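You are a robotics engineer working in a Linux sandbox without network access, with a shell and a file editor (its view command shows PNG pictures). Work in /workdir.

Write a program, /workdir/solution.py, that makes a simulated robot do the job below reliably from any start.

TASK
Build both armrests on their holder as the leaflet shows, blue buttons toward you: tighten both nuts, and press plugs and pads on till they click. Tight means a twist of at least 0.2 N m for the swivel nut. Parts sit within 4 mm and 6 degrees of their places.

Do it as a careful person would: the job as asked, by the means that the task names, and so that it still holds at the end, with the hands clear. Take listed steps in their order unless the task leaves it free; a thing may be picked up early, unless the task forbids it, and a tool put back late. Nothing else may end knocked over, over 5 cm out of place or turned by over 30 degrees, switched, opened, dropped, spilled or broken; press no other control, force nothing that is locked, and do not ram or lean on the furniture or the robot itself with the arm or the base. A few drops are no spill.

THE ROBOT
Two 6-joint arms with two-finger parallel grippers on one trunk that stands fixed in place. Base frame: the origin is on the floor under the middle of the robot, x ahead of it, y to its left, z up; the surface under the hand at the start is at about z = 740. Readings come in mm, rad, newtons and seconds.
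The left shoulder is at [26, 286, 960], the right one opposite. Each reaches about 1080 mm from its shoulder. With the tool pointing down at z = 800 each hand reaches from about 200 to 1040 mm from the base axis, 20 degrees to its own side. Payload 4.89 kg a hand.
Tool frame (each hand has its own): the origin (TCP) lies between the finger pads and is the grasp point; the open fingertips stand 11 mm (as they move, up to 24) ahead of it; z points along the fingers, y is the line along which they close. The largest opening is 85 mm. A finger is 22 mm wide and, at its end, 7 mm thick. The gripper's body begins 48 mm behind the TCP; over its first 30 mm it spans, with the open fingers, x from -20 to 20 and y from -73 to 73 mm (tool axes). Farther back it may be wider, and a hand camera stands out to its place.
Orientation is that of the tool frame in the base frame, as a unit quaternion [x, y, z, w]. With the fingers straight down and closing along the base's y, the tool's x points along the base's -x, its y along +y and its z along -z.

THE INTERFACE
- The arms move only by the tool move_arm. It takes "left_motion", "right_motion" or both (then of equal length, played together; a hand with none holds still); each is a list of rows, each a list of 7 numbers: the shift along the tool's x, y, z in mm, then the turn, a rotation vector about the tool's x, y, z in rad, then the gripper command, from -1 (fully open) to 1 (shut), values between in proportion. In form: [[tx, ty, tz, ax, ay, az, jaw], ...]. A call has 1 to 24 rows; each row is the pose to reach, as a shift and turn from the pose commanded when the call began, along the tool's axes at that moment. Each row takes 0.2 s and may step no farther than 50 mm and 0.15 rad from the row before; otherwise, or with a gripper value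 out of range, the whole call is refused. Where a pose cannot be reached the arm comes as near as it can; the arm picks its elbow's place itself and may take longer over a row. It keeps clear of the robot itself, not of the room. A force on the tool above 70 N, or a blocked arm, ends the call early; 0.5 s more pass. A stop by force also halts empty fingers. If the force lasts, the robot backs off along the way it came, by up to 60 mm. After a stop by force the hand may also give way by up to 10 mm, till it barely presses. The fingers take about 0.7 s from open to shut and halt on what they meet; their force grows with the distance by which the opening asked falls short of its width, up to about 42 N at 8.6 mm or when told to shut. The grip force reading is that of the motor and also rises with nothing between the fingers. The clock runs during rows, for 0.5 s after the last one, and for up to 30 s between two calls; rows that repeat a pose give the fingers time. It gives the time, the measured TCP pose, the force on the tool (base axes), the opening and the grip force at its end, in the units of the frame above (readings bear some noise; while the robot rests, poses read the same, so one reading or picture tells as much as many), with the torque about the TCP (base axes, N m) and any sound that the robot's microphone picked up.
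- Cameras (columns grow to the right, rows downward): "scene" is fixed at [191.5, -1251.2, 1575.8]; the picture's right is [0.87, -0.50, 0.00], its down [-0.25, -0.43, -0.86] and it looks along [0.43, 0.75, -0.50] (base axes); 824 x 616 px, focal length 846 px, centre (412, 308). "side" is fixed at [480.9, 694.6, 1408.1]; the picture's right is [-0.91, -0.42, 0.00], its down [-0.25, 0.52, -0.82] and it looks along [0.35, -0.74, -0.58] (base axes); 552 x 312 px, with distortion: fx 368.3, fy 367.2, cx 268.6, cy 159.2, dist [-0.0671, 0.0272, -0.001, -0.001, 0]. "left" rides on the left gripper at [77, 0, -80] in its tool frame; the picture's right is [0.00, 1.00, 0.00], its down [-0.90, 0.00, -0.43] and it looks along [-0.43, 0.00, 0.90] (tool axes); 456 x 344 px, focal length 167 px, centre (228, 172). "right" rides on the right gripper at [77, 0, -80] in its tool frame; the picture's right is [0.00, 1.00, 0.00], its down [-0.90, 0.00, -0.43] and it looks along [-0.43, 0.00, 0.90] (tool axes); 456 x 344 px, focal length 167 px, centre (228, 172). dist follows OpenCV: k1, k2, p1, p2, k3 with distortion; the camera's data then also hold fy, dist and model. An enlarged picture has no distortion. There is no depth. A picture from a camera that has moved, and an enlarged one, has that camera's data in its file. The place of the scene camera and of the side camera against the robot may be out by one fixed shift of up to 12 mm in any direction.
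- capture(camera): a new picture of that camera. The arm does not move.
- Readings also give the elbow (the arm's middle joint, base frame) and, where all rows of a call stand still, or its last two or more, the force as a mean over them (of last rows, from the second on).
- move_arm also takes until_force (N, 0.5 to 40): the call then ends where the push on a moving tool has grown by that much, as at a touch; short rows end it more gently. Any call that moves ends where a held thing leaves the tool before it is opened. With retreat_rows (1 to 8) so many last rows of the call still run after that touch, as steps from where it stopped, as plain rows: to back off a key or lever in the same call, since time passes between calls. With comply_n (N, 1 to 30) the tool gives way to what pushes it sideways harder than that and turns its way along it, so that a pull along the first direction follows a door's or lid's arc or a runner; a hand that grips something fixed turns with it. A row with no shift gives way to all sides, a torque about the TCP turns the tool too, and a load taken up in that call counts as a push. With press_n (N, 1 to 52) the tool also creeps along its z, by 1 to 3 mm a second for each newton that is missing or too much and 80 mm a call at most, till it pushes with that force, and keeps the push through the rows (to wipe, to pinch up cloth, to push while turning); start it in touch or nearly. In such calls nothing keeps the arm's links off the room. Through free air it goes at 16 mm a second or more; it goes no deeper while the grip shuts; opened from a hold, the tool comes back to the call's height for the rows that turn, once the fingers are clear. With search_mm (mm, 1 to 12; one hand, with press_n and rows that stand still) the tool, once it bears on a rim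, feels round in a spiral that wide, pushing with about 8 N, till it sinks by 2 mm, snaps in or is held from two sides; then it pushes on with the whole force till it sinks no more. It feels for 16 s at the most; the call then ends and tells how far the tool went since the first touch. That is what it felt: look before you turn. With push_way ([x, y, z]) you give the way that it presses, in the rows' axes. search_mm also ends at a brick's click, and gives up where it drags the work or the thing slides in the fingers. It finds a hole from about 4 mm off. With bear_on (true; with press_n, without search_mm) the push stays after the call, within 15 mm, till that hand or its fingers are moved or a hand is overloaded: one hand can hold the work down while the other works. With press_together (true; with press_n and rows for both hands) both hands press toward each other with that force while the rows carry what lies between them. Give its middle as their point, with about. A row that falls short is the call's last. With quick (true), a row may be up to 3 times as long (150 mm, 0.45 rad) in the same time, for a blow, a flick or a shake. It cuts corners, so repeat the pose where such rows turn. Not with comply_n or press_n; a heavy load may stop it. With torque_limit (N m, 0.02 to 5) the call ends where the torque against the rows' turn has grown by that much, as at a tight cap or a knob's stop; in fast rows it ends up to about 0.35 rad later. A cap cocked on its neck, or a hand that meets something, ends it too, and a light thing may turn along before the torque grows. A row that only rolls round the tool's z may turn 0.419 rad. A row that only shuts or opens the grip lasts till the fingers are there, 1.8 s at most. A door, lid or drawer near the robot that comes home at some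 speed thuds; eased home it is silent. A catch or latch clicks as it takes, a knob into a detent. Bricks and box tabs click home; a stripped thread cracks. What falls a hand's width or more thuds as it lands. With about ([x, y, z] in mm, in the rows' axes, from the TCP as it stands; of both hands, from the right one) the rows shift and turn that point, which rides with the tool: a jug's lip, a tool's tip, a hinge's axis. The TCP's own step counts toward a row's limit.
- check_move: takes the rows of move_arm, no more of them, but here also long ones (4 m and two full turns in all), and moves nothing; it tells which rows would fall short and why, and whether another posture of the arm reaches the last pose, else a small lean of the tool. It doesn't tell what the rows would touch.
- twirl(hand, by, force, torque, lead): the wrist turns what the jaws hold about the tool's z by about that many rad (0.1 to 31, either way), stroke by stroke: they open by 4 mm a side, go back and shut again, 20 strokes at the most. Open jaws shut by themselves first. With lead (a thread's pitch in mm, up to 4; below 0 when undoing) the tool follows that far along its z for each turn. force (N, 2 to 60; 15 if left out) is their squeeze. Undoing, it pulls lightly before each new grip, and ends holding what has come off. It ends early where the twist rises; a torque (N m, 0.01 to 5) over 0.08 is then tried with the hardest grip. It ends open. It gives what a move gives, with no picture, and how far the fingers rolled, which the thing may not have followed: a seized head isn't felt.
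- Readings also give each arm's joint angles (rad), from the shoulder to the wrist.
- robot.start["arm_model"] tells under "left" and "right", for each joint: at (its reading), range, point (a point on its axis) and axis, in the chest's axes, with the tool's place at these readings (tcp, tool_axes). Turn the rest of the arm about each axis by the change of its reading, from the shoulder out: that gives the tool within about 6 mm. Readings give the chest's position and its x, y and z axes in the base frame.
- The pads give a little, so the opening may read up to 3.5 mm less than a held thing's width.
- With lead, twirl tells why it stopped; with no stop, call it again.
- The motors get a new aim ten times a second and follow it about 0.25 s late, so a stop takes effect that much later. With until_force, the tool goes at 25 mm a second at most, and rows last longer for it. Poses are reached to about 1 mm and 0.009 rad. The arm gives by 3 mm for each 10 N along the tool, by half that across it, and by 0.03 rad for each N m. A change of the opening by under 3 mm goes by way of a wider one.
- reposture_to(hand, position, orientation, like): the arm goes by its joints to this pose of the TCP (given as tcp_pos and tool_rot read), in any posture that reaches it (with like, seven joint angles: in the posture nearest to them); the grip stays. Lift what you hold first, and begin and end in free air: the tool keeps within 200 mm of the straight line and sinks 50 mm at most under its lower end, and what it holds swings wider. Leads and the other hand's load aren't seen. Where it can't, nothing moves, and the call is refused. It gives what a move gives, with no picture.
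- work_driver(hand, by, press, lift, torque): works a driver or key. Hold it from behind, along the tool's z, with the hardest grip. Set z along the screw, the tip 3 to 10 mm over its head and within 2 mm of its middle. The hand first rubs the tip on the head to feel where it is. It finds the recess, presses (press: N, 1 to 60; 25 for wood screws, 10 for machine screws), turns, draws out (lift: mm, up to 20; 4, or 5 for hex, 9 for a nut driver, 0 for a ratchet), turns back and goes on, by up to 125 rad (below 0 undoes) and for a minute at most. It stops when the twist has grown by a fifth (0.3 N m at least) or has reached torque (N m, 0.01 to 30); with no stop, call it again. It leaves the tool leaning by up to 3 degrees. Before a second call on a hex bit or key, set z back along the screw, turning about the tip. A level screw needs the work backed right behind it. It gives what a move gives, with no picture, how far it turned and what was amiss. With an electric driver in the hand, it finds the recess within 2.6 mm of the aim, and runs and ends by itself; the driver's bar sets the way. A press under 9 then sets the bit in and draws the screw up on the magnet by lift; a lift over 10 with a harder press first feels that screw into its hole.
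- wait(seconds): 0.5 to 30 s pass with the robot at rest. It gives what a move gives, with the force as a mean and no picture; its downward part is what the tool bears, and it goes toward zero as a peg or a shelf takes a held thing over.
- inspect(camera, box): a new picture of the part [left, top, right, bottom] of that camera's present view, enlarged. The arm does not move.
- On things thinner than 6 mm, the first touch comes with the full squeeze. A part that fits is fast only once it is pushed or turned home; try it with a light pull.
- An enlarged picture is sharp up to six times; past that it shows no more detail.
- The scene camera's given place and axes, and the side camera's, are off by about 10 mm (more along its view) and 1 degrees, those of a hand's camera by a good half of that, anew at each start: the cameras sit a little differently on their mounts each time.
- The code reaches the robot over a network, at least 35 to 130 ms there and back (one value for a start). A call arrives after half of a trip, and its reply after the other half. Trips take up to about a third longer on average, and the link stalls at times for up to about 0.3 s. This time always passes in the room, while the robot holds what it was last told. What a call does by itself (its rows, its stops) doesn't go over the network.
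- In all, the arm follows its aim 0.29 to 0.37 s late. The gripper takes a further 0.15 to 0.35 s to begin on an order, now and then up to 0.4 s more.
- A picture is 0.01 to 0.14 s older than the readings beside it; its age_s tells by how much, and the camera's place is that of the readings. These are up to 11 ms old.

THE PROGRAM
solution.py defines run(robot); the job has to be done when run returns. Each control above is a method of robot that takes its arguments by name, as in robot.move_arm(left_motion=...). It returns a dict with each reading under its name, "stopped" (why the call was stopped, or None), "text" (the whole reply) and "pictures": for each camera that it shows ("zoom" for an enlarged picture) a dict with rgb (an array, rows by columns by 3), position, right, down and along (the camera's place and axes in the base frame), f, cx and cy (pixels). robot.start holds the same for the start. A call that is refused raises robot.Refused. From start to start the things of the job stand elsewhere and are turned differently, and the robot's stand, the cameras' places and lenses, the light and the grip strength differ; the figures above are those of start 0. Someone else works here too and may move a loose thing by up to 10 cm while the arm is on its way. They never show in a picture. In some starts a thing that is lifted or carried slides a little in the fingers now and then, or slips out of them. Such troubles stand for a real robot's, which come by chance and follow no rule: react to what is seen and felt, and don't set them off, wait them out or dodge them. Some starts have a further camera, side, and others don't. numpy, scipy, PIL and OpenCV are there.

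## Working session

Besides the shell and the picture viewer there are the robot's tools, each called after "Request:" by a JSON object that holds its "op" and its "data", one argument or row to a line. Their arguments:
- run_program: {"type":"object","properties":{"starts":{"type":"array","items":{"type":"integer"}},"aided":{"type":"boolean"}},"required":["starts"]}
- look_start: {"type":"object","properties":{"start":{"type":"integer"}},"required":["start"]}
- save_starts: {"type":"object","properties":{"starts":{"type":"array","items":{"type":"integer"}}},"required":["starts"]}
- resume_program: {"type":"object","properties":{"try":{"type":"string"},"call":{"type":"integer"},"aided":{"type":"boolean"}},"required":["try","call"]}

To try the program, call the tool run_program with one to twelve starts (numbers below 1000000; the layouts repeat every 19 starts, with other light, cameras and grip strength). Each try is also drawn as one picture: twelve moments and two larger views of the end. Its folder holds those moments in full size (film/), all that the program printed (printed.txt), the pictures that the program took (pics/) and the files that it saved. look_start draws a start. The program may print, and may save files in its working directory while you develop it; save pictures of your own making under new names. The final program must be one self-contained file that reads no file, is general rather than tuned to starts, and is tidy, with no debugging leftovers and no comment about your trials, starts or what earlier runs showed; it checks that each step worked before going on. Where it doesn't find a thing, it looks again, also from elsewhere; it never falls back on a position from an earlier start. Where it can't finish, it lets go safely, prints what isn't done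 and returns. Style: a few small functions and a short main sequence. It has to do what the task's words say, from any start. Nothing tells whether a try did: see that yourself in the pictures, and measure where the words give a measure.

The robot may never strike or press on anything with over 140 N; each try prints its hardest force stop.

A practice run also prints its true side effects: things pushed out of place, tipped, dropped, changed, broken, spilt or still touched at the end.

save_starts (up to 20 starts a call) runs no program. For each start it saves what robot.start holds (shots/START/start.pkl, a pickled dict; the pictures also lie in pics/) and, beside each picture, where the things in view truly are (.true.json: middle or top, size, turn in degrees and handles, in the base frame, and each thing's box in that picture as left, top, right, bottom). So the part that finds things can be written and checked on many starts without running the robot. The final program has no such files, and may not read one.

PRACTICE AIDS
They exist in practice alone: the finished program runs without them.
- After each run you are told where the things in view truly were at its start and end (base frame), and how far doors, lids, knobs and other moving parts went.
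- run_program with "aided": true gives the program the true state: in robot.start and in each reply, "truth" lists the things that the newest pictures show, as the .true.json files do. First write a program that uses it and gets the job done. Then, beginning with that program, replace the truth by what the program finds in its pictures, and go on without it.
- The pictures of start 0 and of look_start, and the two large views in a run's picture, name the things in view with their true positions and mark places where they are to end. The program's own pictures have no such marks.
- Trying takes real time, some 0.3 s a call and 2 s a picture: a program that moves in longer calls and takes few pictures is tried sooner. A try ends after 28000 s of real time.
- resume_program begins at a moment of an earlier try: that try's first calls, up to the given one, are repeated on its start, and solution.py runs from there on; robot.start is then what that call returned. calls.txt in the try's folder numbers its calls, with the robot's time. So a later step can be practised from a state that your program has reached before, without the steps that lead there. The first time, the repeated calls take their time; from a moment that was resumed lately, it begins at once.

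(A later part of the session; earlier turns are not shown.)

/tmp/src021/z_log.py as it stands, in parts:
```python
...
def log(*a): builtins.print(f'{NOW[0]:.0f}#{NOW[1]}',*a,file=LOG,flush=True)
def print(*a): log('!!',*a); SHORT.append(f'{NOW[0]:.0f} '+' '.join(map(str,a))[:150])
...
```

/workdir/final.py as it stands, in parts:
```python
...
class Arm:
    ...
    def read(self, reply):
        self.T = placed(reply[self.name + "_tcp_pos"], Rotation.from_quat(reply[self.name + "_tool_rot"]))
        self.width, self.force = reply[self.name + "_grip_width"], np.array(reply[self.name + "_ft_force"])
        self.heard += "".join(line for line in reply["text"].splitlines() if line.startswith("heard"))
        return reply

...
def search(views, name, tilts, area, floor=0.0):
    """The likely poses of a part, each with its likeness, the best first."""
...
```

```bash
cd /workdir; cat src/h_job.py; cat src/z_slip.py; cat src/z_log.py
```

```text
# ---------------------------------------------------------------- handling parts

PECKS = [[(0, 0), (0, 0), (1.5, 0), (-1.5, 0)], [(0, 0), (0, 1.5), (0, -1.5), (2.5, 0), (-2.5, 0)],
         [(0, 0), (1.6, 1.6), (-1.6, 1.6), (-1.6, -1.6), (1.6, -1.6)]]
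SWINGS = [pose(5), pose(-5), pose(pitch=9), pose(pitch=-9), pose(pitch=20), pose(pitch=-20), pose(roll=6), pose(roll=-6)]
CLICKING = "plug", "pad"


def close_view(arm, name, T):
    return arm.view(apply(T, SHAPES[name].middle), max(45, 1.1 * SHAPES[name].radius + 12))


def lower(arm, goal, step, force):
    """Goes down to the goal or till the tool touches, and gives the height that is left."""
    arm.go(raised(goal, -2), step, until_force=force)
    return arm.T[2, 3] - goal[2, 3]


def line_up(arm, goal, point):
    """Repeats a move till the point, given in the tool's frame, is right over its aim."""
    for _ in range(5):
        if not arm.go(goal, 10, until_force=10) or norm((apply(arm.T, point) - apply(goal, point))[:2]) < 0.6:
            return


def holds(arm, move):
    return arm.opening == 0 and -5 < arm.width - move.width < 3


def check_hold(arm, move):
    if not holds(arm, move):
        raise Setback(f"the {move.thing.name} is not in the fingers")


def withdraw(arm, opening):
    arm.grip(opening)
    arm.go(within_reach(arm.side, backed(arm.aim)), 20)


def take(bench, move):
    """Looks closely at the part, and grips it."""
    arm, thing = bench.arms[move.side], move.thing
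    travel(bench, arm, backed(thing.T @ move.pick), move.width + SLACK)
    view = close_view(arm, thing.name, thing.T)
    T, score = fit([view], thing.name, thing.T, spread(thing.name, thing.T, 5), (16, 10, 6, 4, 2.5, 1.5, 1.5))
    if score < 0.13 or (norm(T - thing.T) > 3 and likeness(view, thing.name, T) < 0.22):
        bench.loose.remove(thing)
        raise Setback(f"the {thing.name} is not where it was")
    thing.T, goal = T, T @ move.pick
    if gaps(arm.side, sweep(arm.side, arm.aim, goal), arm.opening, bench.things()).min() < -1.5:
        raise Setback(f"the hand has no room at the {thing.name}")
    arm.go(backed(goal, 0.4), 10, until_force=8)
    if not arm.go(goal, 3, until_force=8) and norm(arm.T[:3, 3] - goal[:3, 3]) > 3.5:
        raise Setback(f"the hand met something over the {thing.name}")
    move.grasp = move.grasp @ pose(*(inv(goal) @ arm.T)[:3, 3] * [1, 0, 1])
    arm.grip(0)
    if arm.width > 6 and not is_upright(thing.T):
        move.width = arm.width
    check_hold(arm, move)


def carry(bench, move, goal):
    """Takes the held part to that pose."""
    arm = bench.arms[move.side]
    legs = move.way(arm.aim, goal @ move.grasp, bench.things())
    arrived = legs and arm.follow(legs, 25, rest=2)
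    check_hold(arm, move)
    if not arrived:
        raise Setback(f"the way of the {move.thing.name} is not clear")


def measure_grasp(arm, move, doubt=0.05):
    """Finds how the part sits in the fingers; that it slid or swung there is believed if it fits better by the doubt."""
    name, held = move.thing.name, inv(move.grasp)
    view = close_view(arm, name, arm.T @ held)

    def rated(start, sigma, handicap):
        x, score = refine(lambda x: [(view, SHAPES[name], arm.T @ pose(*x) @ start @ held)], sigma, (10, 6, 4, 2.5, 1.5, 1.5))
        return score - handicap, pose(*x) @ start

    slides = [pose(*-depth * arm.T[2, :3]) for depth in (0, 4, 8, 15, 24)]
    guesses = [rated(pose(), (1.5, 1, 0.15, 0.5, 0.2, 0.2), 0)]
    guesses += [rated(start, (4, 1, 4, 1, 6, 2), doubt) for start in SWINGS + slides]
    slip = max(guesses, key=lambda guess: guess[0])[1]
    move.grasp = inv(pose(y=-slip[1, 3]) @ slip @ held)


def set_down(bench, move, goal):
    arm = bench.arms[move.side]
    carry(bench, move, raised(goal, 20))
    measure_grasp(arm, move)
    arm.go(raised(goal, 8) @ move.grasp, 10, until_force=8)
    height = lower(arm, goal @ move.grasp, 2, 5)
    check_hold(arm, move)
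    if height > 5 + 10 * (not is_upright(goal)):
        raise Setback(f"something lies under the {move.thing.name}")
    withdraw(arm, move.width + SLACK)
    move.thing.T = goal


@contextmanager
def holding(bench, move):
    """Grips a part for what follows; after a setback it goes back to where it was, or counts as lost."""
    arm = bench.arms[move.side]
    try:
        take(bench, move)
        yield arm
    except Setback:
        bench.failures[move.thing.name, move.side, move.width] += 1
        if holds(arm, move):
            with suppress(Setback):
                set_down(bench, move, move.thing.T)
        if holds(arm, move):
            lower(arm, raised(arm.aim, TABLE - move.grasp[2, 3].clip(-5, 0) - arm.aim[2, 3]), 4, 6)
        if arm.opening == 0 and move.thing in bench.loose:
            bench.loose.remove(move.thing)
        withdraw(arm, max(arm.width, move.width) + SLACK * (arm.opening == 0))
        raise


def restage(bench, move):
    stood = stands(move.thing)
    with holding(bench, move):
        set_down(bench, move, move.goal)
    if not stood:
        bench.loose.remove(move.thing)
        examine(bench, move.thing.name, move.thing.middle)


def shove(bench, thing):
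    """Pushes a part out of a place where no hand can grip it."""
    found = shoving(thing, bench.things())
    if not found:
        raise Setback(f"the hands can't get at the {thing.name}")
    side, start, end = found
    arm = bench.arms[side]
    travel(bench, arm, backed(start), 0)
    if arm.go(backed(start, 0.4), 10, until_force=8) and arm.go(start, 3, until_force=8):
        arm.go(end, 5, until_force=12)
    pushed = (arm.T - start)[:3, 3] * [0.9, 0.9, 0]
    withdraw(arm, 0)
    bench.loose.remove(thing)
    examine(bench, thing.name, thing.middle + pushed)


def press(arm, force):
    """Presses straight down, and tells whether something clicked."""
    arm.play([arm.aim] * 8, press_n=force, push_way=(-arm.aim[2, :3]).tolist())
    return "snap" in arm.heard or "click" in arm.heard


def enter(arm, move, goal):
    """Brings the held part down on what is to take it, and tells whether it went on."""
    kind, tool = KINDS[move.thing.name], goal @ move.grasp
    mouth = kind.entry - kind.drop
    line_up(arm, raised(tool, mouth + 4), inv(move.grasp)[:3, 3])
    height = lower(arm, raised(tool, max(mouth - 6, 0)), 1.5, 5) + max(mouth - 6, 0)
    if move.thing.name == "plug":
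        press(arm, 25)
        height = arm.T[2, 3] - tool[2, 3]
    check_hold(arm, move)
    if height > mouth - 3:
        arm.go(raised(arm.aim, mouth + 4 - height), 10)
    return height <= mouth - 3


def slide_home(arm, move, goal):
    """Lowers a part that has gone on all the way, easing it where it sticks."""
    for turn in (0, 0, 1.5, -1.5, 3, -3):
        tool = goal @ pose(yaw=turn) @ move.grasp
        if arm.T[2, 3] - tool[2, 3] < 1.5 or lower(arm, tool, 4, 10) < 3:
            return True
        check_hold(arm, move)
        goal = pose(*(arm.T @ inv(move.grasp) - goal)[:2, 3].clip(-1, 1)) @ goal
    return False


def square_up(bench, arm, T):
    """Turns the held top of an armrest back within its play, till it is square with the holder."""
    local, axis = inv(bench.fixed["holder"].T) @ T, pose(*T[:3, 3])
    arm.go(axis @ pose(yaw=-np.degrees(np.arctan(local[1, 0] / local[0, 0]))) @ inv(axis) @ arm.aim, torque_limit=0.8)


def put_on(bench, move, side):
    """Takes a part to its seat, feels it on, and lets it go there."""
    name, kind = move.thing.name, KINDS[move.thing.name]
    over = raised(move.goal, kind.entry - kind.drop + 20)
    with holding(bench, move) as arm:
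        for pecks, doubt in zip(PECKS, (0.05, 0.01, 0.03)):
            carry(bench, move, over)
            measure_grasp(arm, move, doubt)
            arm.go(over @ move.grasp, 10)
            arm.heard = ""
            goal = next((goal for goal in (pose(*peck) @ move.goal for peck in pecks) if enter(arm, move, goal)), None)
            if goal is not None and (name in CLICKING or slide_home(arm, move, goal)):
                break
        else:
            raise Setback(f"the {name} does not go on")
        if name in CLICKING and any("snap" in arm.heard or press(arm, force) for force in (20, 30)):
            bench.fastened.add(move.thing)
        if name == "pad":
            square_up(bench, arm, move.goal)
        move.thing.T = raised(move.goal, -kind.drop)
        bench.loose.remove(move.thing)
        bench.built[name, side] = move.thing
        withdraw(arm, move.width + SLACK)


# ---------------------------------------------------------------- the job

def plan_step(bench, thing, side, things):
    kind = KINDS[thing.name]
    goals = alike(thing.name, raised(bench.seat(thing.name, side), kind.drop))
    return plan(thing, goals, things, bench.failures, kind.entry - kind.drop + 20)


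def make_room(bench, name):
    """Sets aside parts that are awkward to fetch now, or that the growing armrests would box in."""
    order, holder = list(KINDS), bench.fixed["holder"]
    for step, side in product(range(order.index(name), len(order)), (-1, 1)):
        thing = bench.due(order[step]).get(side)
        if thing and thing not in bench.vetted and (thing.name == name or norm(thing.middle - holder.middle) < 330):
            future = [*bench.fixed.values(), *(other for other in bench.loose if order.index(other.name) >= step)]
            future += [Thing(part, bench.seat(part, s)) for s in (1, -1) for part in order[:step + (s != side)]]
            move = plan_step(bench, thing, side, future)
            aside = (not move or move.cost > 23) and restaging(thing, bench.things(), bench.failures, side)
            if aside and (not move or aside.cost < move.cost):
                restage(bench, aside)
            elif move:
                bench.vetted.add(thing)


def set_aside(bench, things, side):
    """Takes the first of these parts that a hand can get at to a free spot; failing that, it pushes the first one."""
    move = next(filter(None, (restaging(thing, bench.things(), bench.failures, side) for thing in things)), None)
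    if move:
        restage(bench, move)
    else:
        shove(bench, things[0])


def next_move(bench, name, side):
    """The move that takes a part of that name to its seat, once fallen parts are stood up and nothing hinders it."""
    for _ in range(8):
        if bench.missing():
            raise Setback(f"a {bench.missing()[0]} is missing")
        fallen = [thing for thing in bench.loose if not stands(thing)]
        if fallen:
            set_aside(bench, fallen[:1], bench.nearest_arm(fallen[0].middle).side)
            continue
        make_room(bench, name)
        part = bench.due(name)[side]
        move = plan_step(bench, part, side, bench.things())
        if move:
            return move
        near = [thing for thing in bench.loose if norm(thing.middle - part.middle) < SHAPES[thing.name].radius + 90]
        set_aside(bench, sorted(near, key=lambda thing: norm(thing.middle - part.middle)), side)
    raise Setback(f"the {name} is still out of reach")


def from_on_top(side, point):
    """The tool's pose that points straight down at the point, with the wrist in the middle of its range."""
    T = pose(*point, 0, 180)
    return pose(*point, posture(side, T)[1], 180)


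def press_home(bench, thing, side):
    arm = bench.arms[side]
    goal = from_on_top(side, thing.middle + [0, 0, SHAPES[thing.name].half[2] + fingertip(0)])
    travel(bench, arm, raised(goal, 30), 0)
    arm.heard = ""
    height = lower(arm, goal, 2, 5)
    clicked = press(arm, 35)
    withdraw(arm, 20)
    if not clicked and height > 1.5:
        raise Setback(f"the {thing.name} does not click")


def tighten(bench, thing, side):
    arm = bench.arms[side]
    goal = from_on_top(side, thing.T[:3, 3] + [0, 0, 3.5 + fingertip(25.5)])
    travel(bench, arm, raised(goal, 30), 40)
    line_up(arm, raised(goal, 12), np.zeros(3))
    lower(arm, raised(goal, 2), 3, 8)
    for _ in range(6):
        stopped = arm.read(arm.robot.twirl(hand=arm.name, by=31, torque=0.35, lead=1.25))["stopped"] or ""
        arm.aim = arm.T
        if stopped:
            break
    withdraw(arm, 42)
    slipped_at = re.search(r"slip, at about ([\d.]+) N m", stopped)
    tight = "rose to the torque" in stopped or (slipped_at and float(slipped_at[1]) > 0.25)
    thing.T = raised(bench.seat("nut", side), -6.5 if tight else -3.5)
    if not tight:
        raise Setback("the nut is not tight yet")


def inspect(bench, name, side, least=0.1):
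    """Checks that a part sits in its place, and measures what the next part is lined up with."""
    order, thing = list(KINDS), bench.built[name, side]
    base = thing if name == order[-1] else bench.built[KINDS[order[order.index(name) + 1]].base, side]
    big = max(thing, base, key=lambda part: SHAPES[part.name].radius)
    radius, reaches = SHAPES[big.name].radius, (10, 6, 4, 2.5, 1.5, 1.5)

    def refit(part, rise):
        starts = pose(), pose(4), pose(-4), pose(z=rise), pose(z=-rise)
        return max((fit(views, part.name, start @ part.T, spread(part.name, part.T, 4, rise), reaches) for start in starts),
                   key=lambda guess: guess[1])[0]

    for distance, angles in ((200, ((60, 20), (-60, 20))), (280, ((0, 30), (80, 15), (-80, 15)))):
        views = look(bench, bench.arms[side], big.middle, distance + radius, max(45, radius + 10), angles)
        if len(views) > 1:
            T = refit(thing, 4)
            off, score = twist(inv(thing.T) @ T), np.mean([likeness(view, name, T) for view in views])
            if score > least and norm(off[:2]) < 7 and abs(off[2]) < 4.5 and abs(off[5]) < 0.2:
                base.T = refit(base, 0)
                return
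    del bench.built[name, side]
    examine(bench, name, thing.middle)
    raise Setback(f"the {name} is not in its place")


def build(bench, name, side):
    """One step of the leaflet for one armrest; it takes up again where a setback left it."""
    if (name, side) not in bench.built:
        put_on(bench, next_move(bench, name, side), side)
    inspect(bench, name, side)
    thing = bench.built[name, side]
    if name in (*CLICKING, "nut") and thing not in bench.fastened:
        (tighten if name == "nut" else press_home)(bench, thing, side)
        bench.fastened.add(thing)
        inspect(bench, name, side)


def take_bearings(bench, name, side):
    """Finds out how things stand after a setback; a part that was lost over its seat may have fallen into it."""
    point = max(bench.arms.values(), key=lambda arm: norm(arm.T - parked(arm))).T[:3, 3]
    seat = bench.seat(name, side)
    if name in bench.missing() and (name, side) not in bench.built and norm((point - seat[:3, 3])[:2]) < 130:
        bench.built[name, side] = Thing(name, seat)
        with suppress(Setback):
            inspect(bench, name, side, least=0.17)
    look_again(bench, point)


def persist(bench, name, side):
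    for attempt in range(10):
        try:
            if attempt:
                take_bearings(bench, name, side)
                if bench.missing():
                    break
            return build(bench, name, side)
        except Setback as setback:
            print(f"Looking again: {setback}.")
    raise Setback(f"a {bench.missing()[0]} is not to be found" if bench.missing() else f"the {name} has failed too often")


def run(robot):
    bench = Bench(robot)
    steps = [(name, side) for name in KINDS for side in (-1, 1)]
    try:
        find_holder(bench)
        take_stock(bench)
        while steps:
            persist(bench, *steps[0])
            steps.pop(0)
    except Setback as setback:
        print(f"Stopped: {setback}. Not done:", ", ".join(f"{bench.arms[side].name} {name}" for name, side in steps))
    for arm in bench.arms.values():
        with suppress(Setback):
            park(bench, arm)


RNG=[]; DROPS=[0]; _carry=carry
def carry(bench,move,goal):
    arm=bench.arms[move.side]
    if not RNG: RNG.append(np.random.default_rng(int(abs(arm.robot.start['left_tcp_pos'][1])*10+abs(arm.robot.start['right_tcp_pos'][0])*1000)+7))
    rng=RNG[0]
    if DROPS[0]<3 and not hasattr(move,'seen') and rng.random()<0.11:
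        legs=move.way(arm.aim,goal@move.grasp,bench.things())
        if legs:
            DROPS[0]+=1; left=40+rng.exponential(260); cut=[]
            for leg in legs:
                s=np.r_[0,np.cumsum(norm(np.diff(leg[:,:3,3],axis=0),axis=1))]
                if left>0: cut.append(leg[s<=left])
                left-=s[-1]
            arm.follow(cut,25,rest=1); log('==== DROP',move.thing.name,six(arm.T@inv(move.grasp)))
            arm.grip(move.width+14); arm.play([arm.aim]); arm.grip(0)
            SHORT.append(f'{NOW[0]:.0f} DROP {move.thing.name}')
    move.seen=1
    _carry(bench,move,goal)


import pickle, time, traceback, builtins, warnings; warnings.simplefilter('ignore')
np.set_printoptions(precision=1,suppress=True,linewidth=200)
OUT=[]; LAST=[None]; CAP=[2900]; NOW=[0.0,0]; LOG=open('log.txt','w'); BENCH=[]; SHORT=[]
def log(*a): builtins.print(f'{NOW[0]:.0f}#{NOW[1]}',*a,file=LOG,flush=True)
def print(*a): log('!!',*a); SHORT.append(f'{NOW[0]:.0f} '+' '.join(map(str,a))[:150])
def six(T): return np.r_[T[:3,3],Rotation.from_matrix(T[:3,:3]).as_euler('ZYX',degrees=True)]
_view,_read=Arm.view,Arm.read
def _v(self,point,radius):
    v=_view(self,point,radius); NOW[1]+=1; v.n=len(OUT)
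    OUT.append(dict(arm=self.name,tag=traceback.extract_stack(limit=4)[0].name,t=NOW[0],rgb=v.rgb,position=v.given[:3,3],right=v.given[:3,0],down=v.given[:3,1],along=v.given[:3,2],f=v.focal,cx=v.centre[0]+.5,cy=v.centre[1]+.5,mount=self.mount,tool=self.T,width=self.width,fits=[]))
    return v
def _r(self,r):
    if r['t']>CAP[0]: raise RuntimeError('time cap')
    NOW[0]=r['t']; NOW[1]+=hasattr(self,'aim'); _read(self,r); self.r=r
    extra=[l for l in r['text'].split('\n') if l.startswith(('heard','fingers'))]
    st=r.get('stopped') or ''
    if extra or (st and 'as much as was asked' not in st): log('   ',self.name,self.T[:3,3],'w',self.width,st[:170],extra,r.get('stops so far',''))
    return r
Arm.view,Arm.read=_v,_r
def wrap(name,before=None,after=None):
    f=globals()[name]
    def g(*a,**k):
        b=before(*a,**k) if before else None
        r=f(*a,**k)
        if after: after(r,b,*a,**k)
        return r
    globals()[name]=g
def lean(T): return round(np.degrees(np.arccos(-T[2,2].clip(-1,1))))
def mv(m): return f'{m.thing.name} arm{m.side} cost {m.cost:.0f} w{m.width} L{lean(m.thing.T@m.grasp)}/{lean(m.goal@m.grasp)} from {six(m.thing.T)} to {six(m.goal)}'
def note(views,name,T):
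    for v in views: OUT[v.n]['fits']=[f for f in OUT[v.n]['fits'] if f[0]!=name][-5:]+[(name,T)]
def caller(): return [s.name for s in traceback.extract_stack(limit=6) if s.name not in('g','caller','<lambda>')]
wrap('calibrate',after=lambda r,b,bench,arm,T:(BENCH.append(bench),log('cal',arm.name,six(r[0])[:4],round(r[1],2),six(arm.mount))))
wrap('build',lambda bench,n,s:log('==',n,s,f'cpu {time.process_time():.0f}'))
wrap('put_on',lambda bench,m,s:log('put_on',mv(m)))
wrap('restage',lambda bench,m:log('restage',mv(m)))
wrap('take',after=lambda r,b,bench,m:log('  took w',bench.arms[m.side].width,bench.arms[m.side].r[bench.arms[m.side].name+'_finger_force']))
wrap('fit',after=lambda r,b,views,name,T,*a:(note(views,name,r[0]),log('  close',views[0].n,six(inv(T)@r[0])[:4],round(r[1],2))) if a[1:] and a[1][0]==16 else None)
wrap('measure_grasp',lambda arm,m,*a:m.grasp,lambda r,b,arm,m,*a:(OUT[-1]['fits'].append((m.thing.name,arm.T@inv(m.grasp))),log('  held',len(OUT)-1,six(inv(m.grasp)@b))))
wrap('enter',after=lambda r,b,arm,m,goal:log('  enter',r,(goal-m.goal)[:2,3],'at',six(pose(*-m.goal[:3,3])@arm.T@inv(m.grasp)@inv(m.goal)@pose(*m.goal[:3,3])),'F',arm.force))
wrap('lower',after=lambda r,b,arm,goal,*a:log('    lower',round(r,1),(arm.T-goal)[:2,3],'F',arm.force,'stop' if arm.r['stopped'] else ''))
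wrap('press',after=lambda r,b,arm,f:log('    press',f,r,arm.T[:3,3],'F',arm.force))
wrap('square_up',lambda b,arm,T:arm.T,lambda r,b,bench,arm,T:log('  square',six(arm.T@inv(b))[3:],arm.r[arm.name+'_ft_torque']))
wrap('likeness',after=lambda r,b,view,name,T:(note([view],name,T),log('  seen',view.n,name,six(T)[:4],round(r,2))) if 'inspect' in caller()[-2:] else None)
wrap('inspect',after=lambda r,b,bench,name,side,**k:log('  inspected',name,k or ''))
def truth(name):
    r=LAST[0]
    return [(np.round(t['centre']).tolist(),np.round(t.get('size',0)).tolist()) for t in r.get('truth',[]) if t['name'].endswith(name)] if r else ''
def _ex(r,b,bench,name,point):
    new=bench.loose[b:]
    for t in new:
        for o in OUT[-3:]: o['fits'].append((name,t.T))
    log('  examine',len(OUT)-3,name,point.round(),[(six(t.T),t.middle.round()) for t in new],f'cpu {time.process_time():.0f}',truth(name))
wrap('examine',lambda bench,*a:len(bench.loose),lambda r,b,bench,name,point,*a:_ex(r,b,bench,name,point))
wrap('take_stock',after=lambda r,b,bench:log('stock missing',bench.missing(),list(bench.fixed)))
wrap('update',after=lambda r,b,bench,views,*a:log('update',views and views[0].n,len(views),a[1:],'missing',bench.missing(),f'cpu {time.process_time():.0f}'))
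wrap('search',after=lambda r,b,views,name,tilts,*a:log('    search',name,a[1:],[(apply(T,SHAPES[name].middle).round().tolist(),round(float(s),2)) for T,s in r[:3]]) if len(tilts)>1 else None)
wrap('shoving',after=lambda r,b,thing,things:log('shove',thing.name,thing.middle,r and (r[0],six(r[1]),r[2][:3,3])))
_run=run
def run(robot):
    _i=robot.inspect
    def _insp(**k): LAST[0]=_i(**k); return LAST[0]
    class R:
        inspect=staticmethod(_insp)
        def __getattr__(s,n): return getattr(robot0,n)
    robot0,robot=robot,R()
    try: _run(robot)
    except Exception: log(traceback.format_exc()); SHORT.append(traceback.format_exc()[-600:])
    finally:
        log('end',f'cpu {time.process_time():.0f}')
        pickle.dump(OUT,open('views.pkl','wb')); builtins.print('\n'.join([s.replace("Looking again: ","") for s in SHORT[-10:]]))
```

```bash
cd /workdir; ls runs | tail -30; cat dev/ed.py; cat dev/plan3.py; cat dev/ex1.py; cat dev/v.py
```

```text
019_start106
019_start107
019_start111
019_start96
019_start98
019_start99
020_start1
020_start13
020_start14
020_start15
020_start17
020_start18
020_start2
020_start3
020_start4
020_start5
020_start6
020_start9
021_start116
021_start117
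021_start119
021_start122
021_start123
021_start125
021_start127
021_start128
021_start129
021_start130
021_start131
021_start132
def sub(p,*pairs):
    p='/workdir/src/'+p; s=open(p).read()
    for a,b in pairs:
        assert a in s,(p,a)
        s=s.replace(a,b)
    open(p,'w').write(s)
def cut(p,a,b,new):
    p='/workdir/src/'+p; s=open(p).read(); i=s.index(a); j=s.index(b,i) if b else len(s); open(p,'w').write(s[:i]+new+s[j:])
exec(open('/workdir/dev/load.py').read())
def lean(T): return round(np.degrees(np.arccos(-T[2,2].clip(-1,1))))
def shv(th,b):
    t=time.process_time(); r=shoving(th,b.things())
    return f'shove {(r[2]-r[1])[:2,3].round()} L{lean(r[1])} {time.process_time()-t:.0f}s' if r else 'NONE'
rng=np.random.default_rng(int(os.environ.get('S',0))); order=list(KINDS)
for name in sys.argv[1:]:
  for tilt in KINDS[name].falls:
    line=''; t0=time.process_time()
    for k in range(int(os.environ.get('N',4))):
        lay=rng.integers(19); side=rng.choice([-1,1])
        things=[Thing(n,T) for n,T in pickle.load(open(f'/workdir/dev/found{lay}.pkl','rb'))]; things[0].T[2,3]=TABLE
        b=Bench.__new__(Bench); b.fixed={t.name:t for t in things[:2]}; b.loose=[t for t in things[2:] if order.index(t.name)>=order.index(name)]; b.built={}
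        for n in order[:order.index(name)]:
            for s in (1,-1): b.built[n,s]=Thing(n,b.seat(n,s))
        th=b.due(name)[side]; p0=th.middle; p1=b.seat(name,side)[:3,3]; b.loose.remove(th)
        for _ in range(200):
            p=p0+(p1-p0)*rng.random()+rng.normal(0,50,3)
            th.T=pose(p[0],p[1],0,rng.random()*360)@rests(name,[tilt],360)[0]
            if all(SHAPES[o.name].distance(apply(inv(o.T)@th.T,SHAPES[name].skin)).min()>3 for o in b.things()): break
        b.loose.append(th); m=restaging(th,b.things(),Counter(),side)
        rel=(th.middle-things[0].middle)[:2].round().astype(int)
        line+=f' | {rel[0]},{rel[1]} '+(f'c{m.cost:.0f} w{m.width:.0f} L{lean(th.T@m.pick)}/{lean(m.goal@m.grasp)} t{np.degrees(np.arccos(m.goal[2,2].clip(-1,1))):.0f} d{apply(m.goal,SHAPES[name].points)[:,2].min()-TABLE:.0f}' if m else shv(th,b))
    print(name,tilt,line,f'{time.process_time()-t0:.0f}s',flush=True)
exec(open('/workdir/dev/load.py').read())
import re,warnings; warnings.simplefilter('ignore')
_O={}
def views_of(run,idx):
    if run not in _O: _O.clear(); _O[run]=pickle.load(open(f'/workdir/runs/{run}/views.pkl','rb'))
    return [View(p,p['mount']) for p in (_O[run][i] for i in idx)]
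def bench_of(run,name):
    lay=int(run.split('start')[1])%19
    things=[Thing(n,T) for n,T in pickle.load(open(f'/workdir/dev/found{lay}.pkl','rb'))]
    L=[l for l in open(f'/workdir/runs/{run}/log.txt') if ' cal ' in l][-1]
    things[0].T=pose(*np.array(L.split('[')[1].split(']')[0].split(),float))
    b=Bench.__new__(Bench); b.fixed={t.name:t for t in things[:2]}; b.loose=[]; b.built={}; b.vetted=set(); b.failures=Counter(); b.arms={1:0,-1:0}
    return b
def replay(run,i,name,point):
    global look
    look=lambda *a,**k: views_of(run,range(i,i+3))
    b=bench_of(run,name); examine(b,name,np.array(point,float)); return b.loose
if __name__=='__main__':
    _l=likeness
    for run,i,name,point in (('020_start9',60,'column',(475,-527,763)),('020_start18',31,'pad',(534,169,755)),('020_start18',39,'pad',(478,129,756))):
        rec=[]
        def likeness(view,name,T):
            r=_l(view,name,T); _,_,_,l,s=view.match(SHAPES[name],T,1.5); rec.append((T,r,l@s/l.sum(),l@s,colour(view,name,T))); return r
        print(run,[six(t.T) for t in replay(run,i,name,point)])
        R=[rec[k:k+3] for k in range(0,len(rec),3)]; R.sort(key=lambda g:-sum(x[2] for x in g)); seen=[]
        for g in R:
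            if any(norm(g[0][0]-T)<1 for T in seen): continue
            seen.append(g[0][0])
            if len(seen)<7: print('  ',six(g[0][0]),[round(float(x[1]),2) for x in g],[round(float(x[2]),2) for x in g],round(sum(x[3] for x in g)),[x[4].round(2).tolist() for x in g][0])
exec(open('/workdir/dev/load.py').read())
# usage: v.py RUN idx... [-raw] [-cN]
args=[a for a in sys.argv[1:] if not a.startswith('-')]; ims=[];lab=[]
for a in args:
    if not a.replace(':','').isdigit(): O=pickle.load(open(glob.glob(f'/workdir/runs/{a}')[0]+'/views.pkl','rb')); continue
    for i in (range(*map(int,a.split(':'))) if ':' in a else [int(a)]):
        p=O[i]; v=View(p,p['mount']); im=v.rgb.copy()
        if '-raw' not in sys.argv:
            for n,T in p['fits']: draw(v,n,T,im=im)
        ims.append(im); lab.append(f"{i} {p['tag']} {p['t']:.0f}")
cols=next((int(a[2:]) for a in sys.argv if a.startswith('-c')),3)
sheet(ims,'/workdir/pics/a.png',cols,1,lab)
```

```bash
cd /workdir; grep -v "seen\|lower\|enter" runs/021_start130/log.txt | cut -c1-260 | tail -75
```

```text
1022#408 ==== DROP sleeve [ 821.2 -205.1  894.3   14.2   -0.     0.3]
1023#409     right [ 819.7 -206.2 1013.4] w 60.2  ['heard: thud'] 
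1024#410     right [ 819.7 -206.2 1013.4] w 60.2  ['heard: thud'] 
1032#414 !! Looking again: the sleeve is not in the fingers.
1068#432   examine 114 sleeve [ 800. -156.  859.] [] cpu 198 [([680.0, 366.0, 821.0], [46.0, 104.0, 162.0]), ([532.0, -295.0, 761.0], [46.0, 104.0, 162.0])]
1094#440     search sleeve (0,) [([786.0, -27.0, 821.0], 0.06), ([798.0, -54.0, 764.0], 0.05), ([810.0, 69.0, 799.0], 0.05)]
1094#440 update 117 4 () missing ['sleeve'] cpu 202
1127#456   examine 125 nut [611. 267. 747.] [(array([611.4, 267.9, 739.7,   6. ,   0. ,   0. ]), array([611., 268., 747.]))] cpu 206 [([612.0, 268.0, 747.0], [26.0, 26.0, 14.0])]
1127#456     search sleeve (0,) [([804.0, -67.0, 764.0], 0.04), ([890.0, -277.0, 764.0], 0.04), ([930.0, -277.0, 764.0], 0.04)]
1127#456     search sleeve (12,) [([795.0, -126.0, 833.0], 0.05), ([890.0, -277.0, 776.0], 0.05), ([781.0, -66.0, 776.0], 0.04)]
1127#456     search sleeve (21,) [([791.0, -151.0, 820.0], 0.05), ([789.0, -51.0, 820.0], 0.05), ([790.0, -76.0, 820.0], 0.04)]
1127#456     search sleeve (37,) [([765.0, -51.0, 836.0], 0.05), ([795.0, -31.0, 836.0], 0.05), ([785.0, -56.0, 801.0], 0.04)]
1127#456     search sleeve (124,) [([655.0, -35.0, 888.0], 0.03), ([794.0, -221.0, 945.0], 0.02), ([789.0, -150.0, 888.0], 0.02)]
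1127#456 update 121 4 ([0, 12, 21, 37, 124],) missing ['sleeve'] cpu 231
1169#464     search sleeve (0,) [([790.0, -45.0, 764.0], 0.05), ([796.0, 47.0, 764.0], 0.05), ([772.0, -41.0, 764.0], 0.03)]
1169#464     search sleeve (12,) [([780.0, -54.0, 776.0], 0.06), ([650.0, -115.0, 811.0], 0.05), ([803.0, 40.0, 776.0], 0.03)]
1169#464     search sleeve (21,) [([648.0, -116.0, 820.0], 0.08), ([789.0, 51.0, 785.0], 0.05), ([800.0, -77.0, 785.0], 0.04)]
1169#464     search sleeve (37,) [([649.0, -110.0, 836.0], 0.11), ([779.0, -51.0, 801.0], 0.04), ([660.0, 110.0, 801.0], 0.03)]
1169#464     search sleeve (124,) [([667.0, -107.0, 888.0], 0.22), ([652.0, -116.0, 888.0], 0.1), ([655.0, -26.0, 888.0], 0.06)]
1204#472   examine 132 sleeve [ 667. -107.  888.] [] cpu 249 [([680.0, 366.0, 821.0], [46.0, 104.0, 162.0]), ([532.0, -295.0, 761.0], [46.0, 104.0, 162.0])]
1204#472 update 128 4 ([0, 12, 21, 37, 124],) missing ['sleeve'] cpu 249
1249#503     search sleeve (0,) [([533.0, -296.0, 764.0], 0.42), ([459.0, -256.0, 764.0], 0.26), ([469.0, -272.0, 799.0], 0.18)]
1272#511   examine 150 sleeve [ 533. -296.  764.] [(array([ 461.6, -257.3,  757. , -118.7,    0.4,  -87.9]), array([ 533., -296.,  760.]))] cpu 266 [([680.0, 366.0, 821.0], [46.0, 104.0, 162.0]), ([532.0, -295.0, 761.0], [46.0, 104.0, 162.0])]
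1272#511 update 135 15 () missing [] cpu 267
1272#511 == sleeve -1 cpu 267
1272#511 restage sleeve arm-1 cost 29 w57.5 L38/50 from [ 461.6 -257.3  757.  -118.7    0.4  -87.9] to [ 513.3 -337.7  739.7  -60.     0.     0. ]
1290#514   close 153 [-0.2 -0.  -0.9  0. ] 0.34
1298#517   took w 65.6 33.4
1305#520   held 154 [ 2.9  0.  -5.3 -0.3 -1.7 -0.1]
1325#531   examine 155 sleeve [ 513. -338.  821.] [(array([ 419.5, -324.4,  756.9,  -94.6,   -0.6,  -87.7]), array([ 500., -331.,  760.]))] cpu 281 [([680.0, 366.0, 821.0], [46.0, 104.0, 162.0]), ([500.0, -330.0, 761.0], [46.0, 104.0, 162.0])]
1325#531 restage sleeve arm-1 cost 28 w57.5 L38/50 from [ 419.5 -324.4  756.9  -94.6   -0.6  -87.7] to [ 538.3 -287.6  739.7  -60.     0.     0. ]
1339#533   close 158 [-1.2 -0.  -0.4 -0. ] 0.36
1347#536   took w 65.6 33.5
1353#539   held 159 [ 3.2  0.  -5.  -0.4 -4.4 -0.1]
1373#550   examine 160 sleeve [ 538. -288.  821.] [(array([ 490.1, -300.7,  767.9,  103.3,    0. ,   92.6]), array([ 569., -282.,  764.]))] cpu 291 [([680.0, 366.0, 821.0], [46.0, 104.0, 162.0]), ([570.0, -282.0, 761.0], [46.0, 104.0, 162.0])]
1373#550 restage sleeve arm-1 cost 29 w57.5 L43/50 from [ 490.1 -300.7  767.9  103.3    0.    92.6] to [ 513.3 -337.7  739.7   60.     0.     0. ]
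1386#552   close 163 [-0.1 -0.  -0.9 -0. ] 0.34
1394#555   took w 65.4 33.3
1400#558   held 164 [ -0.5  -0.   -3.   -0.9 -10.9   0.1]
1419#569   examine 165 sleeve [ 513. -338.  821.] [(array([ 479.1, -309.2,  758.3,   56.6,   -0.4,   88.1]), array([ 547., -354.,  761.]))] cpu 300 [([680.0, 366.0, 821.0], [46.0, 104.0, 162.0]), ([546.0, -353.0, 761.0], [46.0, 104.0, 162.0])]
1419#569 restage sleeve arm-1 cost 28 w57.5 L38/50 from [ 479.1 -309.2  758.3   56.6   -0.4   88.1] to [ 513.3 -287.7  739.7   60.     0.     0. ]
1430#571   close 168 [ 0.5  0.  -0.5 -0. ] 0.34
1439#574   took w 66.1 33.7
1444#577   held 169 [ 4.2 -0.  -5.6 -0.4 -8.1  1.1]
1464#588   examine 170 sleeve [ 513. -288.  821.] [(array([ 475.9, -214.4,  757.1, -150. ,   -0.6,  -88.1]), array([ 516., -285.,  760.]))] cpu 309 [([680.0, 366.0, 821.0], [46.0, 104.0, 162.0]), ([516.0, -283.0, 761.0], [46.0, 104.0, 162.0])]
1464#588 restage sleeve arm-1 cost 29 w57.5 L38/50 from [ 475.9 -214.4  757.1 -150.    -0.6  -88.1] to [ 513.3 -337.7  739.7  -60.     0.     0. ]
1475#590   close 173 [-0.6 -0.  -0.5 -0. ] 0.37
1483#593   took w 65.7 33.0
1490#595 ==== DROP sleeve [ 512.4 -337.5  781.9  -59.9    0.1    0.1]
1492#596     right [ 506.6 -341.   836.8] w 79.8  ['heard: thud, thud'] 
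1499#601 !! Looking again: the sleeve is not in the fingers.
1510#609     search sleeve (0,) [([409.0, -413.0, 799.0], 0.07), ([801.0, -307.0, 821.0], 0.07), ([465.0, -378.0, 799.0], 0.05)]
1510#609 update 174 4 () missing ['sleeve'] cpu 313
1556#640     search sleeve (0,) [([576.0, 163.0, 821.0], 0.16), ([813.0, -316.0, 821.0], 0.09), ([446.0, -378.0, 821.0], 0.08)]
1576#647   examine 193 sleeve [576. 163. 821.] [] cpu 329 [([680.0, 366.0, 821.0], [46.0, 104.0, 162.0]), ([409.0, -376.0, 761.0], [46.0, 104.0, 162.0])]
1576#647 update 178 15 () missing ['sleeve'] cpu 330
1628#679     search sleeve (0,) [([681.0, 360.0, 821.0], 0.09), ([590.0, 132.0, 821.0], 0.07), ([793.0, -17.0, 799.0], 0.06)]
1628#679 update 196 15 () missing ['sleeve'] cpu 341
1685#711     search sleeve (0,) [([408.0, -378.0, 764.0], 0.19), ([492.0, 124.0, 821.0], 0.1), ([456.0, -366.0, 799.0], 0.09)]
1708#719   examine 226 sleeve [ 408. -378.  764.] [] cpu 358 [([680.0, 366.0, 821.0], [46.0, 104.0, 162.0]), ([409.0, -376.0, 761.0], [46.0, 104.0, 162.0])]
1708#719 update 211 15 () missing ['sleeve'] cpu 359
1731#727     search sleeve (0,) [([931.0, -277.0, 764.0], 0.04), ([804.0, -66.0, 764.0], 0.04), ([791.0, -117.0, 799.0], 0.04)]
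1731#727     search sleeve (12,) [([890.0, -276.0, 776.0], 0.05), ([844.0, -305.0, 776.0], 0.05), ([780.0, -66.0, 776.0], 0.05)]
1731#727     search sleeve (21,) [([790.0, -75.0, 820.0], 0.05), ([840.0, -296.0, 785.0], 0.04), ([806.0, -61.0, 785.0], 0.04)]
1731#727     search sleeve (37,) [([784.0, -61.0, 801.0], 0.04), ([790.0, -141.0, 801.0], 0.04), ([790.0, -31.0, 836.0], 0.03)]
1731#727     search sleeve (124,) [([663.0, -63.0, 888.0], 0.08), ([687.0, -15.0, 888.0], 0.07), ([795.0, -221.0, 945.0], 0.03)]
1731#727 update 229 4 ([0, 12, 21, 37, 124],) missing ['sleeve'] cpu 378
1769#736     search sleeve (0,) [([796.0, -40.0, 764.0], 0.05), ([796.0, 47.0, 764.0], 0.05), ([772.0, -41.0, 764.0], 0.03)]
1769#736     search sleeve (12,) [([781.0, -54.0, 776.0], 0.05), ([795.0, 49.0, 776.0], 0.05), ([804.0, -61.0, 776.0], 0.05)]
1769#736     search sleeve (21,) [([780.0, -66.0, 785.0], 0.04), ([789.0, 51.0, 785.0], 0.04), ([670.0, 158.0, 820.0], 0.02)]
1769#736     search sleeve (37,) [([805.0, -107.0, 836.0], 0.04), ([780.0, -51.0, 801.0], 0.03), ([764.0, -116.0, 858.0], 0.03)]
1769#736     search sleeve (124,) [([785.0, -91.0, 945.0], 0.04), ([719.0, -111.0, 888.0], 0.03), ([764.0, -96.0, 923.0], 0.03)]
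1769#736 update 233 4 ([0, 12, 21, 37, 124],) missing ['sleeve'] cpu 398
1769#736 !! Stopped: a sleeve is not to be found. Not done: right sleeve, left sleeve, right latch, left latch, right disc, left disc, right plate, left plate, right spacer, left spacer, right nut, left nut, right pad, left pad
1793#737 end cpu 398
```

```bash
cd /workdir; export OMP_NUM_THREADS=1 OPENBLAS_NUM_THREADS=1; python dev/v.py 021_start130 150:156 226:229 -c3
```

```text
(no output)
```

View /workdir/pics/a.png

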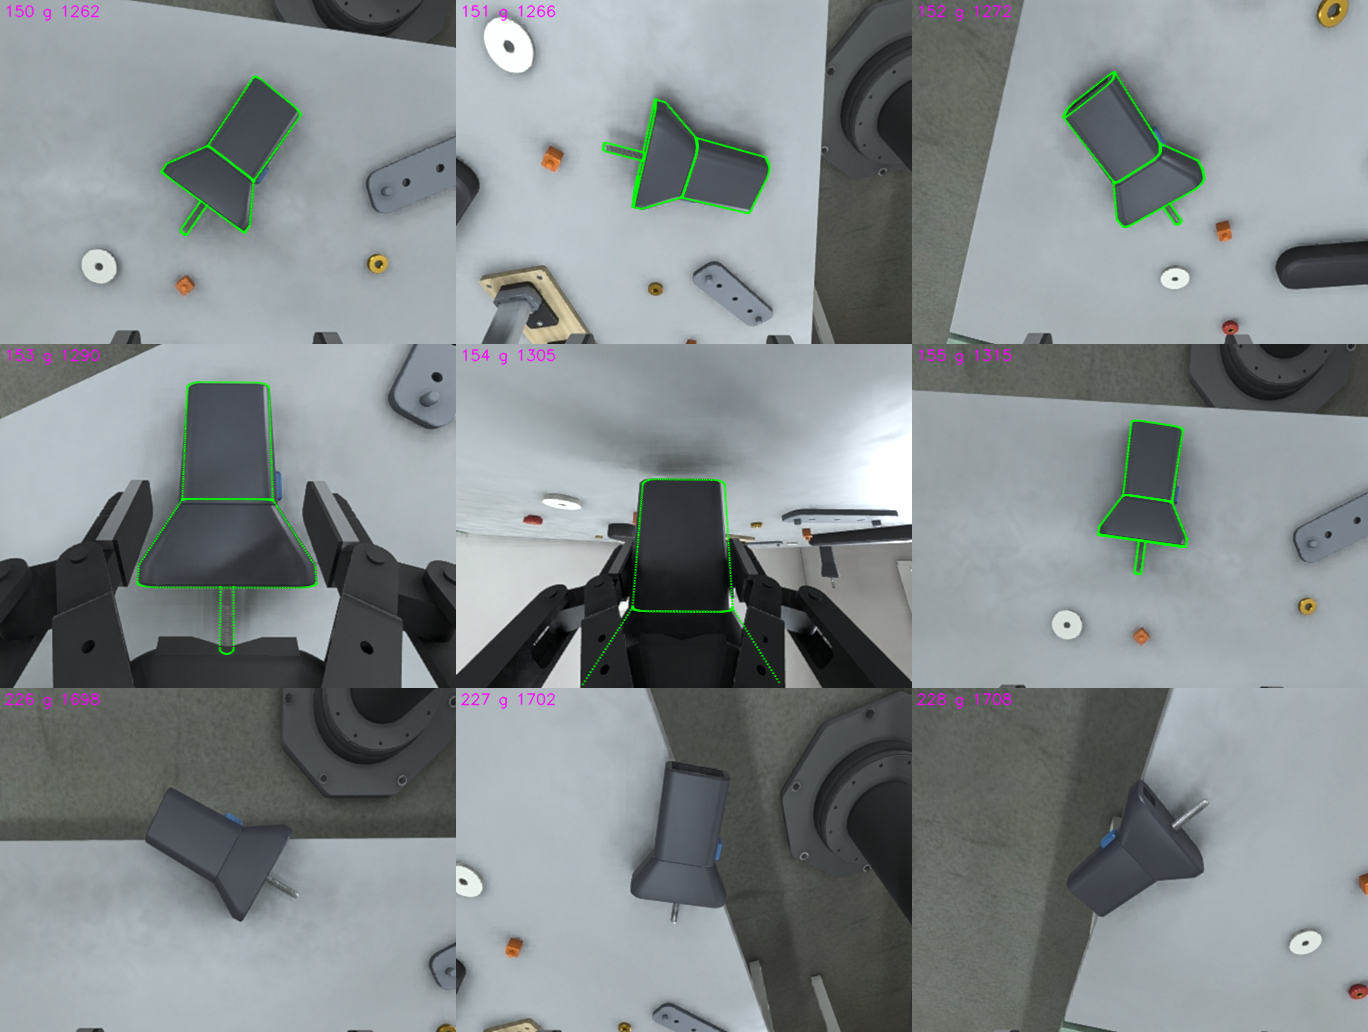

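```bash
cd /workdir; for d in runs/01[6-9]* runs/02*; do [ -f $d/log.txt ] && python - $d <<'E'
import sys,re
L=open(sys.argv[1]+'/log.txt').read().split('\n')
for i,l in enumerate(L):
    if '!!' in l and ('not in the fingers' in l) and not any('DROP' in x for x in L[max(0,i-6):i]):
        pre=[x for x in L[max(0,i-8):i] if re.search('took|held|enter|left the|thud|slip',x)]
        print(sys.argv[1][5:],l[:60].replace('Looking again: ',''),'|',' ; '.join(re.sub(' +',' ',x)[:95] for x in pre[-3:]))
E
done | cut -c1-380
```

```text
018_start21 648#309 !! the latch is not in the fingers. | 640#306 took w 16.0 40.5 ; 644#307 right [ 689.1 -279.1 978. ] w 0.0 stopped in row 16 (right hand): the held thing left t
019_start103 427#179 !! the plug is not in the fingers. | 389#163 enter True [0. 0.] at [-0.2 0.3 59.6 0.1 -0.2 0.1] F [-0.6 0.1 -0.2]
019_start104 949#409 !! the plate is not in the fingers. | 943#406 took w 48.1 21.7 ; 946#407 left [886.7 146.3 845.1] w 0.0 stopped in row 8 (left hand): the held thing left the to
019_start104 1057#453 !! the spacer is not in the fingers. | 1050#450 took w 20.7 21.8 ; 1053#451 right [ 597.1 -148.9 881.9] w 0.1 stopped in row 7 (right hand): the held thing left t
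019_start106 155#67 !! the latch is not in the fingers. | 148#64 took w 15.8 32.8 ; 151#65 right [ 799.6 -267.3 822.4] w 0.5 stopped in row 14 (right hand): the held thing left th
019_start106 426#165 !! the column is not in the fingers. | 419#162 took w 20.1 32.9 ; 422#163 left [850.5 162. 888.4] w 0.1 stopped in row 13 (left hand): the held thing left the to
019_start107 1620#583 !! the pad is not in the fingers. | 1613#580 took w 58.1 30.4 ; 1616#581 left [744.3 230. 890.8] w 0.0 stopped in row 10 (left hand): the held thing left the t
019_start111 232#93 !! the plate is not in the fingers. | 191#80 held 29 [ 0.7 -0. 4.8 -0.6 -0.2 0.2] ; 226#90 took w 10.0 27.2 ; 229#91 right [ 842.9 -124.7 828.7] w 0.0 stopped in row 8 (right hand): the held thing left the
019_start111 412#160 !! the column is not in the fingers. | 406#157 took w 19.9 26.9 ; 408#158 left [613.7 151.1 895.4] w 0.0 stopped in row 9 (left hand): the held thing left the to
019_start96 843#378 !! the plate is not in the fingers. | 828#370 took w 48.0 29.9 ; 834#373 held 83 [ 0.5 -0. 6.7 -0.3 -0. 1.2] ; 835#374 left [800.8 82.1 981.1] w 0.0 stopped in row 1 (left hand): the held thing left the too
019_start96 924#406 !! the plate is not in the fingers. | 835#374 left [800.8 82.1 981.1] w 0.0 stopped in row 1 (left hand): the held thing left the too
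019_start96 988#430 !! the plate is not in the fingers. | 
019_start96 1055#454 !! the plate is not in the fingers. | 
019_start96 1120#478 !! the plate is not in the fingers. | 
019_start96 1305#574 !! the plate is not in the fingers. | 
019_start96 1369#598 !! the plate is not in the fingers. | 
019_start96 1553#694 !! the plate is not in the fingers. | 
019_start98 220#90 !! the column is not in the fingers. | 192#78 held 29 [ 1.1 0. 0.1 -1.4 -0.2 -0.1] ; 213#87 took w 19.6 29.7 ; 216#88 right [ 825.5 -154.3 899.3] w 0.1 stopped in row 10 (right hand): the held thing left th
019_start99 193#86 !! the column is not in the fingers. | 151#65 held 27 [ 0.8 0. 0.2 0.1 -0.1 0. ] ; 172#74 took w 20.0 40.0 ; 181#77 held 29 [ 0.2 0. 0.2 -0.1 -0.4 0.3]
020_start1 447#181 !! harness the latch is not in the fingers | 383#155 left [606.2 232. 882.8] w 47.0 ['heard: thud'] 
020_start15 327#133 !! harness the nut is not in the fingers | 268#111 took w 20.1 24.6 ; 277#114 held 43 [-0.2 0. 0.3 0. -0.4 -0.3]
020_start17 418#174 !! the plate is not in the fingers | 
020_start17 578#244 !! the plate is not in the fingers | 
020_start17 920#381 !! the plate is not in the fingers | 
020_start17 1008#419 !! the plate is not in the fingers | 
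020_start18 686#288 !! harness the column is not in the fingers | 632#267 held 77 [-2.9 0. 0.1 0.1 -0.2 -0. ] ; 679#285 took w 19.9 33.8 ; 682#286 left [987.3 185.4 998.1] w 0.0 stopped in row 10 (left hand): the held thing left the t
020_start18 862#364 !! the plug is not in the fingers | 790#334 took w 23.5 33.8 ; 797#337 right [458.6 202.3 891.8] w 48.0 ['heard: thud'] 
020_start18 925#389 !! the plug is not in the fingers | 
020_start18 985#414 !! the plug is not in the fingers | 
020_start18 1052#438 !! the plug is not in the fingers | 
020_start18 1116#463 !! the plug is not in the fingers | 
020_start4 233#103 !! harness the plug is not in the fingers | 
020_start4 693#260 !! harness the sleeve is not in the fingers | 644#238 held 83 [-0. -0. 0.1 -0.2 0.1 0. ] ; 686#257 took w 45.8 21.7 ; 688#258 right [ 672.7 -421.1 922.1] w 7.5 stopped in row 8 (right hand): the held thing left th
020_start4 755#285 !! harness the pad is not in the fingers | 747#282 took w 58.0 22.1 ; 751#283 left [853.7 229.1 917. ] w 0.0 stopped in row 12 (left hand): the held thing left the t
020_start5 817#326 !! the sleeve is not in the fingers | 760#300 took w 45.7 20.4 ; 766#303 right [ 809.9 -537.3 993.5] w 71.4 ['heard: thud'] 
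020_start5 866#348 !! the sleeve is not in the fingers | 
020_start5 913#370 !! the sleeve is not in the fingers | 
020_start5 966#393 !! the sleeve is not in the fingers | 
020_start5 1026#417 !! the sleeve is not in the fingers | 
021_start117 146#64 !! the latch is not in the fingers. | 
021_start122 360#145 !! the collar is not in the fingers. | 352#142 took w 33.8 30.8 ; 356#143 left [ 740.3 -150.1 965.9] w 0.0 stopped in row 17 (left hand): the held thing left the
021_start122 516#212 !! the collar is not in the fingers. | 498#203 took w 34.0 30.7 ; 502#205 held 61 [0. 0. 0.1 0.2 0.1 0. ] ; 509#209 enter True [0. 0.] at [ 0.1 0.1 60.4 0.1 0. 0.1] F [ 0. 0.6 -0.5]
021_start123 206#77 !! the pad is not in the fingers. | 160#64 held 27 [ 0.2 0. 0.2 -0. 0.2 0. ] ; 197#74 took w 58.0 38.2 ; 202#75 right [ 558.5 -515. 789.4] w 0.0 stopped in row 20 (right hand): the held thing left the
021_start123 748#281 !! the collar is not in the fingers. | 739#277 took w 34.2 38.9 ; 744#278 right [ 757.7 -224.7 926.7] w 0.3 ['heard: thud']  ; 745#279 right [ 757.7 -224.8 926.6] w 0.3 stopped in row 1 (right hand): the held thing left th
021_start125 1056#449 !! the spacer is not in the fingers. | 1020#434 enter True [0. 0.] at [ 0. 0.2 22.3 -0.2 -0. 0.3] F [-0.4 -0.8 -1.6]
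021_start127 776#305 !! the sleeve is not in the fingers. | 770#302 took w 46.4 32.5 ; 772#303 left [967.7 320.8 898.8] w 0.0 stopped in row 8 (left hand): the held thing left the to
021_start129 1689#682 !! the nut is not in the fingers. | 
021_start130 453#179 !! the collar is not in the fingers. | 418#163 enter True [0. 0.] at [-0.5 -0.3 6.9 0.1 0.1 0.3] F [ 0.5 0.5 -2.8]
021_start130 578#228 !! the collar is not in the fingers. | 569#224 took w 33.9 34.0 ; 574#226 left [811.3 74.2 921.4] w 0.2 stopped in row 2 (left hand): the held thing left the too
021_start130 688#272 !! the collar is not in the fingers. | 681#269 took w 58.1 33.7 ; 684#270 left [798. 103.9 814.1] w 0.1 stopped in row 9 (left hand): the held thing left the too
021_start130 846#336 !! the collar is not in the fingers. | 826#327 took w 58.1 34.0 ; 833#330 held 91 [-0.4 0. 0.1 -0.3 0. 0. ] ; 838#333 enter True [0. 0.] at [ 0.4 0.2 59.5 0.2 -0.1 0. ] F [-0.2 0.1 0. ]
021_start131 200#77 !! the spacer is not in the fingers. | 146#62 took w 15.9 29.4 ; 150#64 held 27 [ 0.1 0. 0.1 0. -0. 0. ]
021_start132 159#67 !! the column is not in the fingers. | 151#64 took w 42.4 23.3 ; 155#65 right [1014.9 -483.7 1010.4] w 0.0 stopped in row 13 (right hand): the held thing left t
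```

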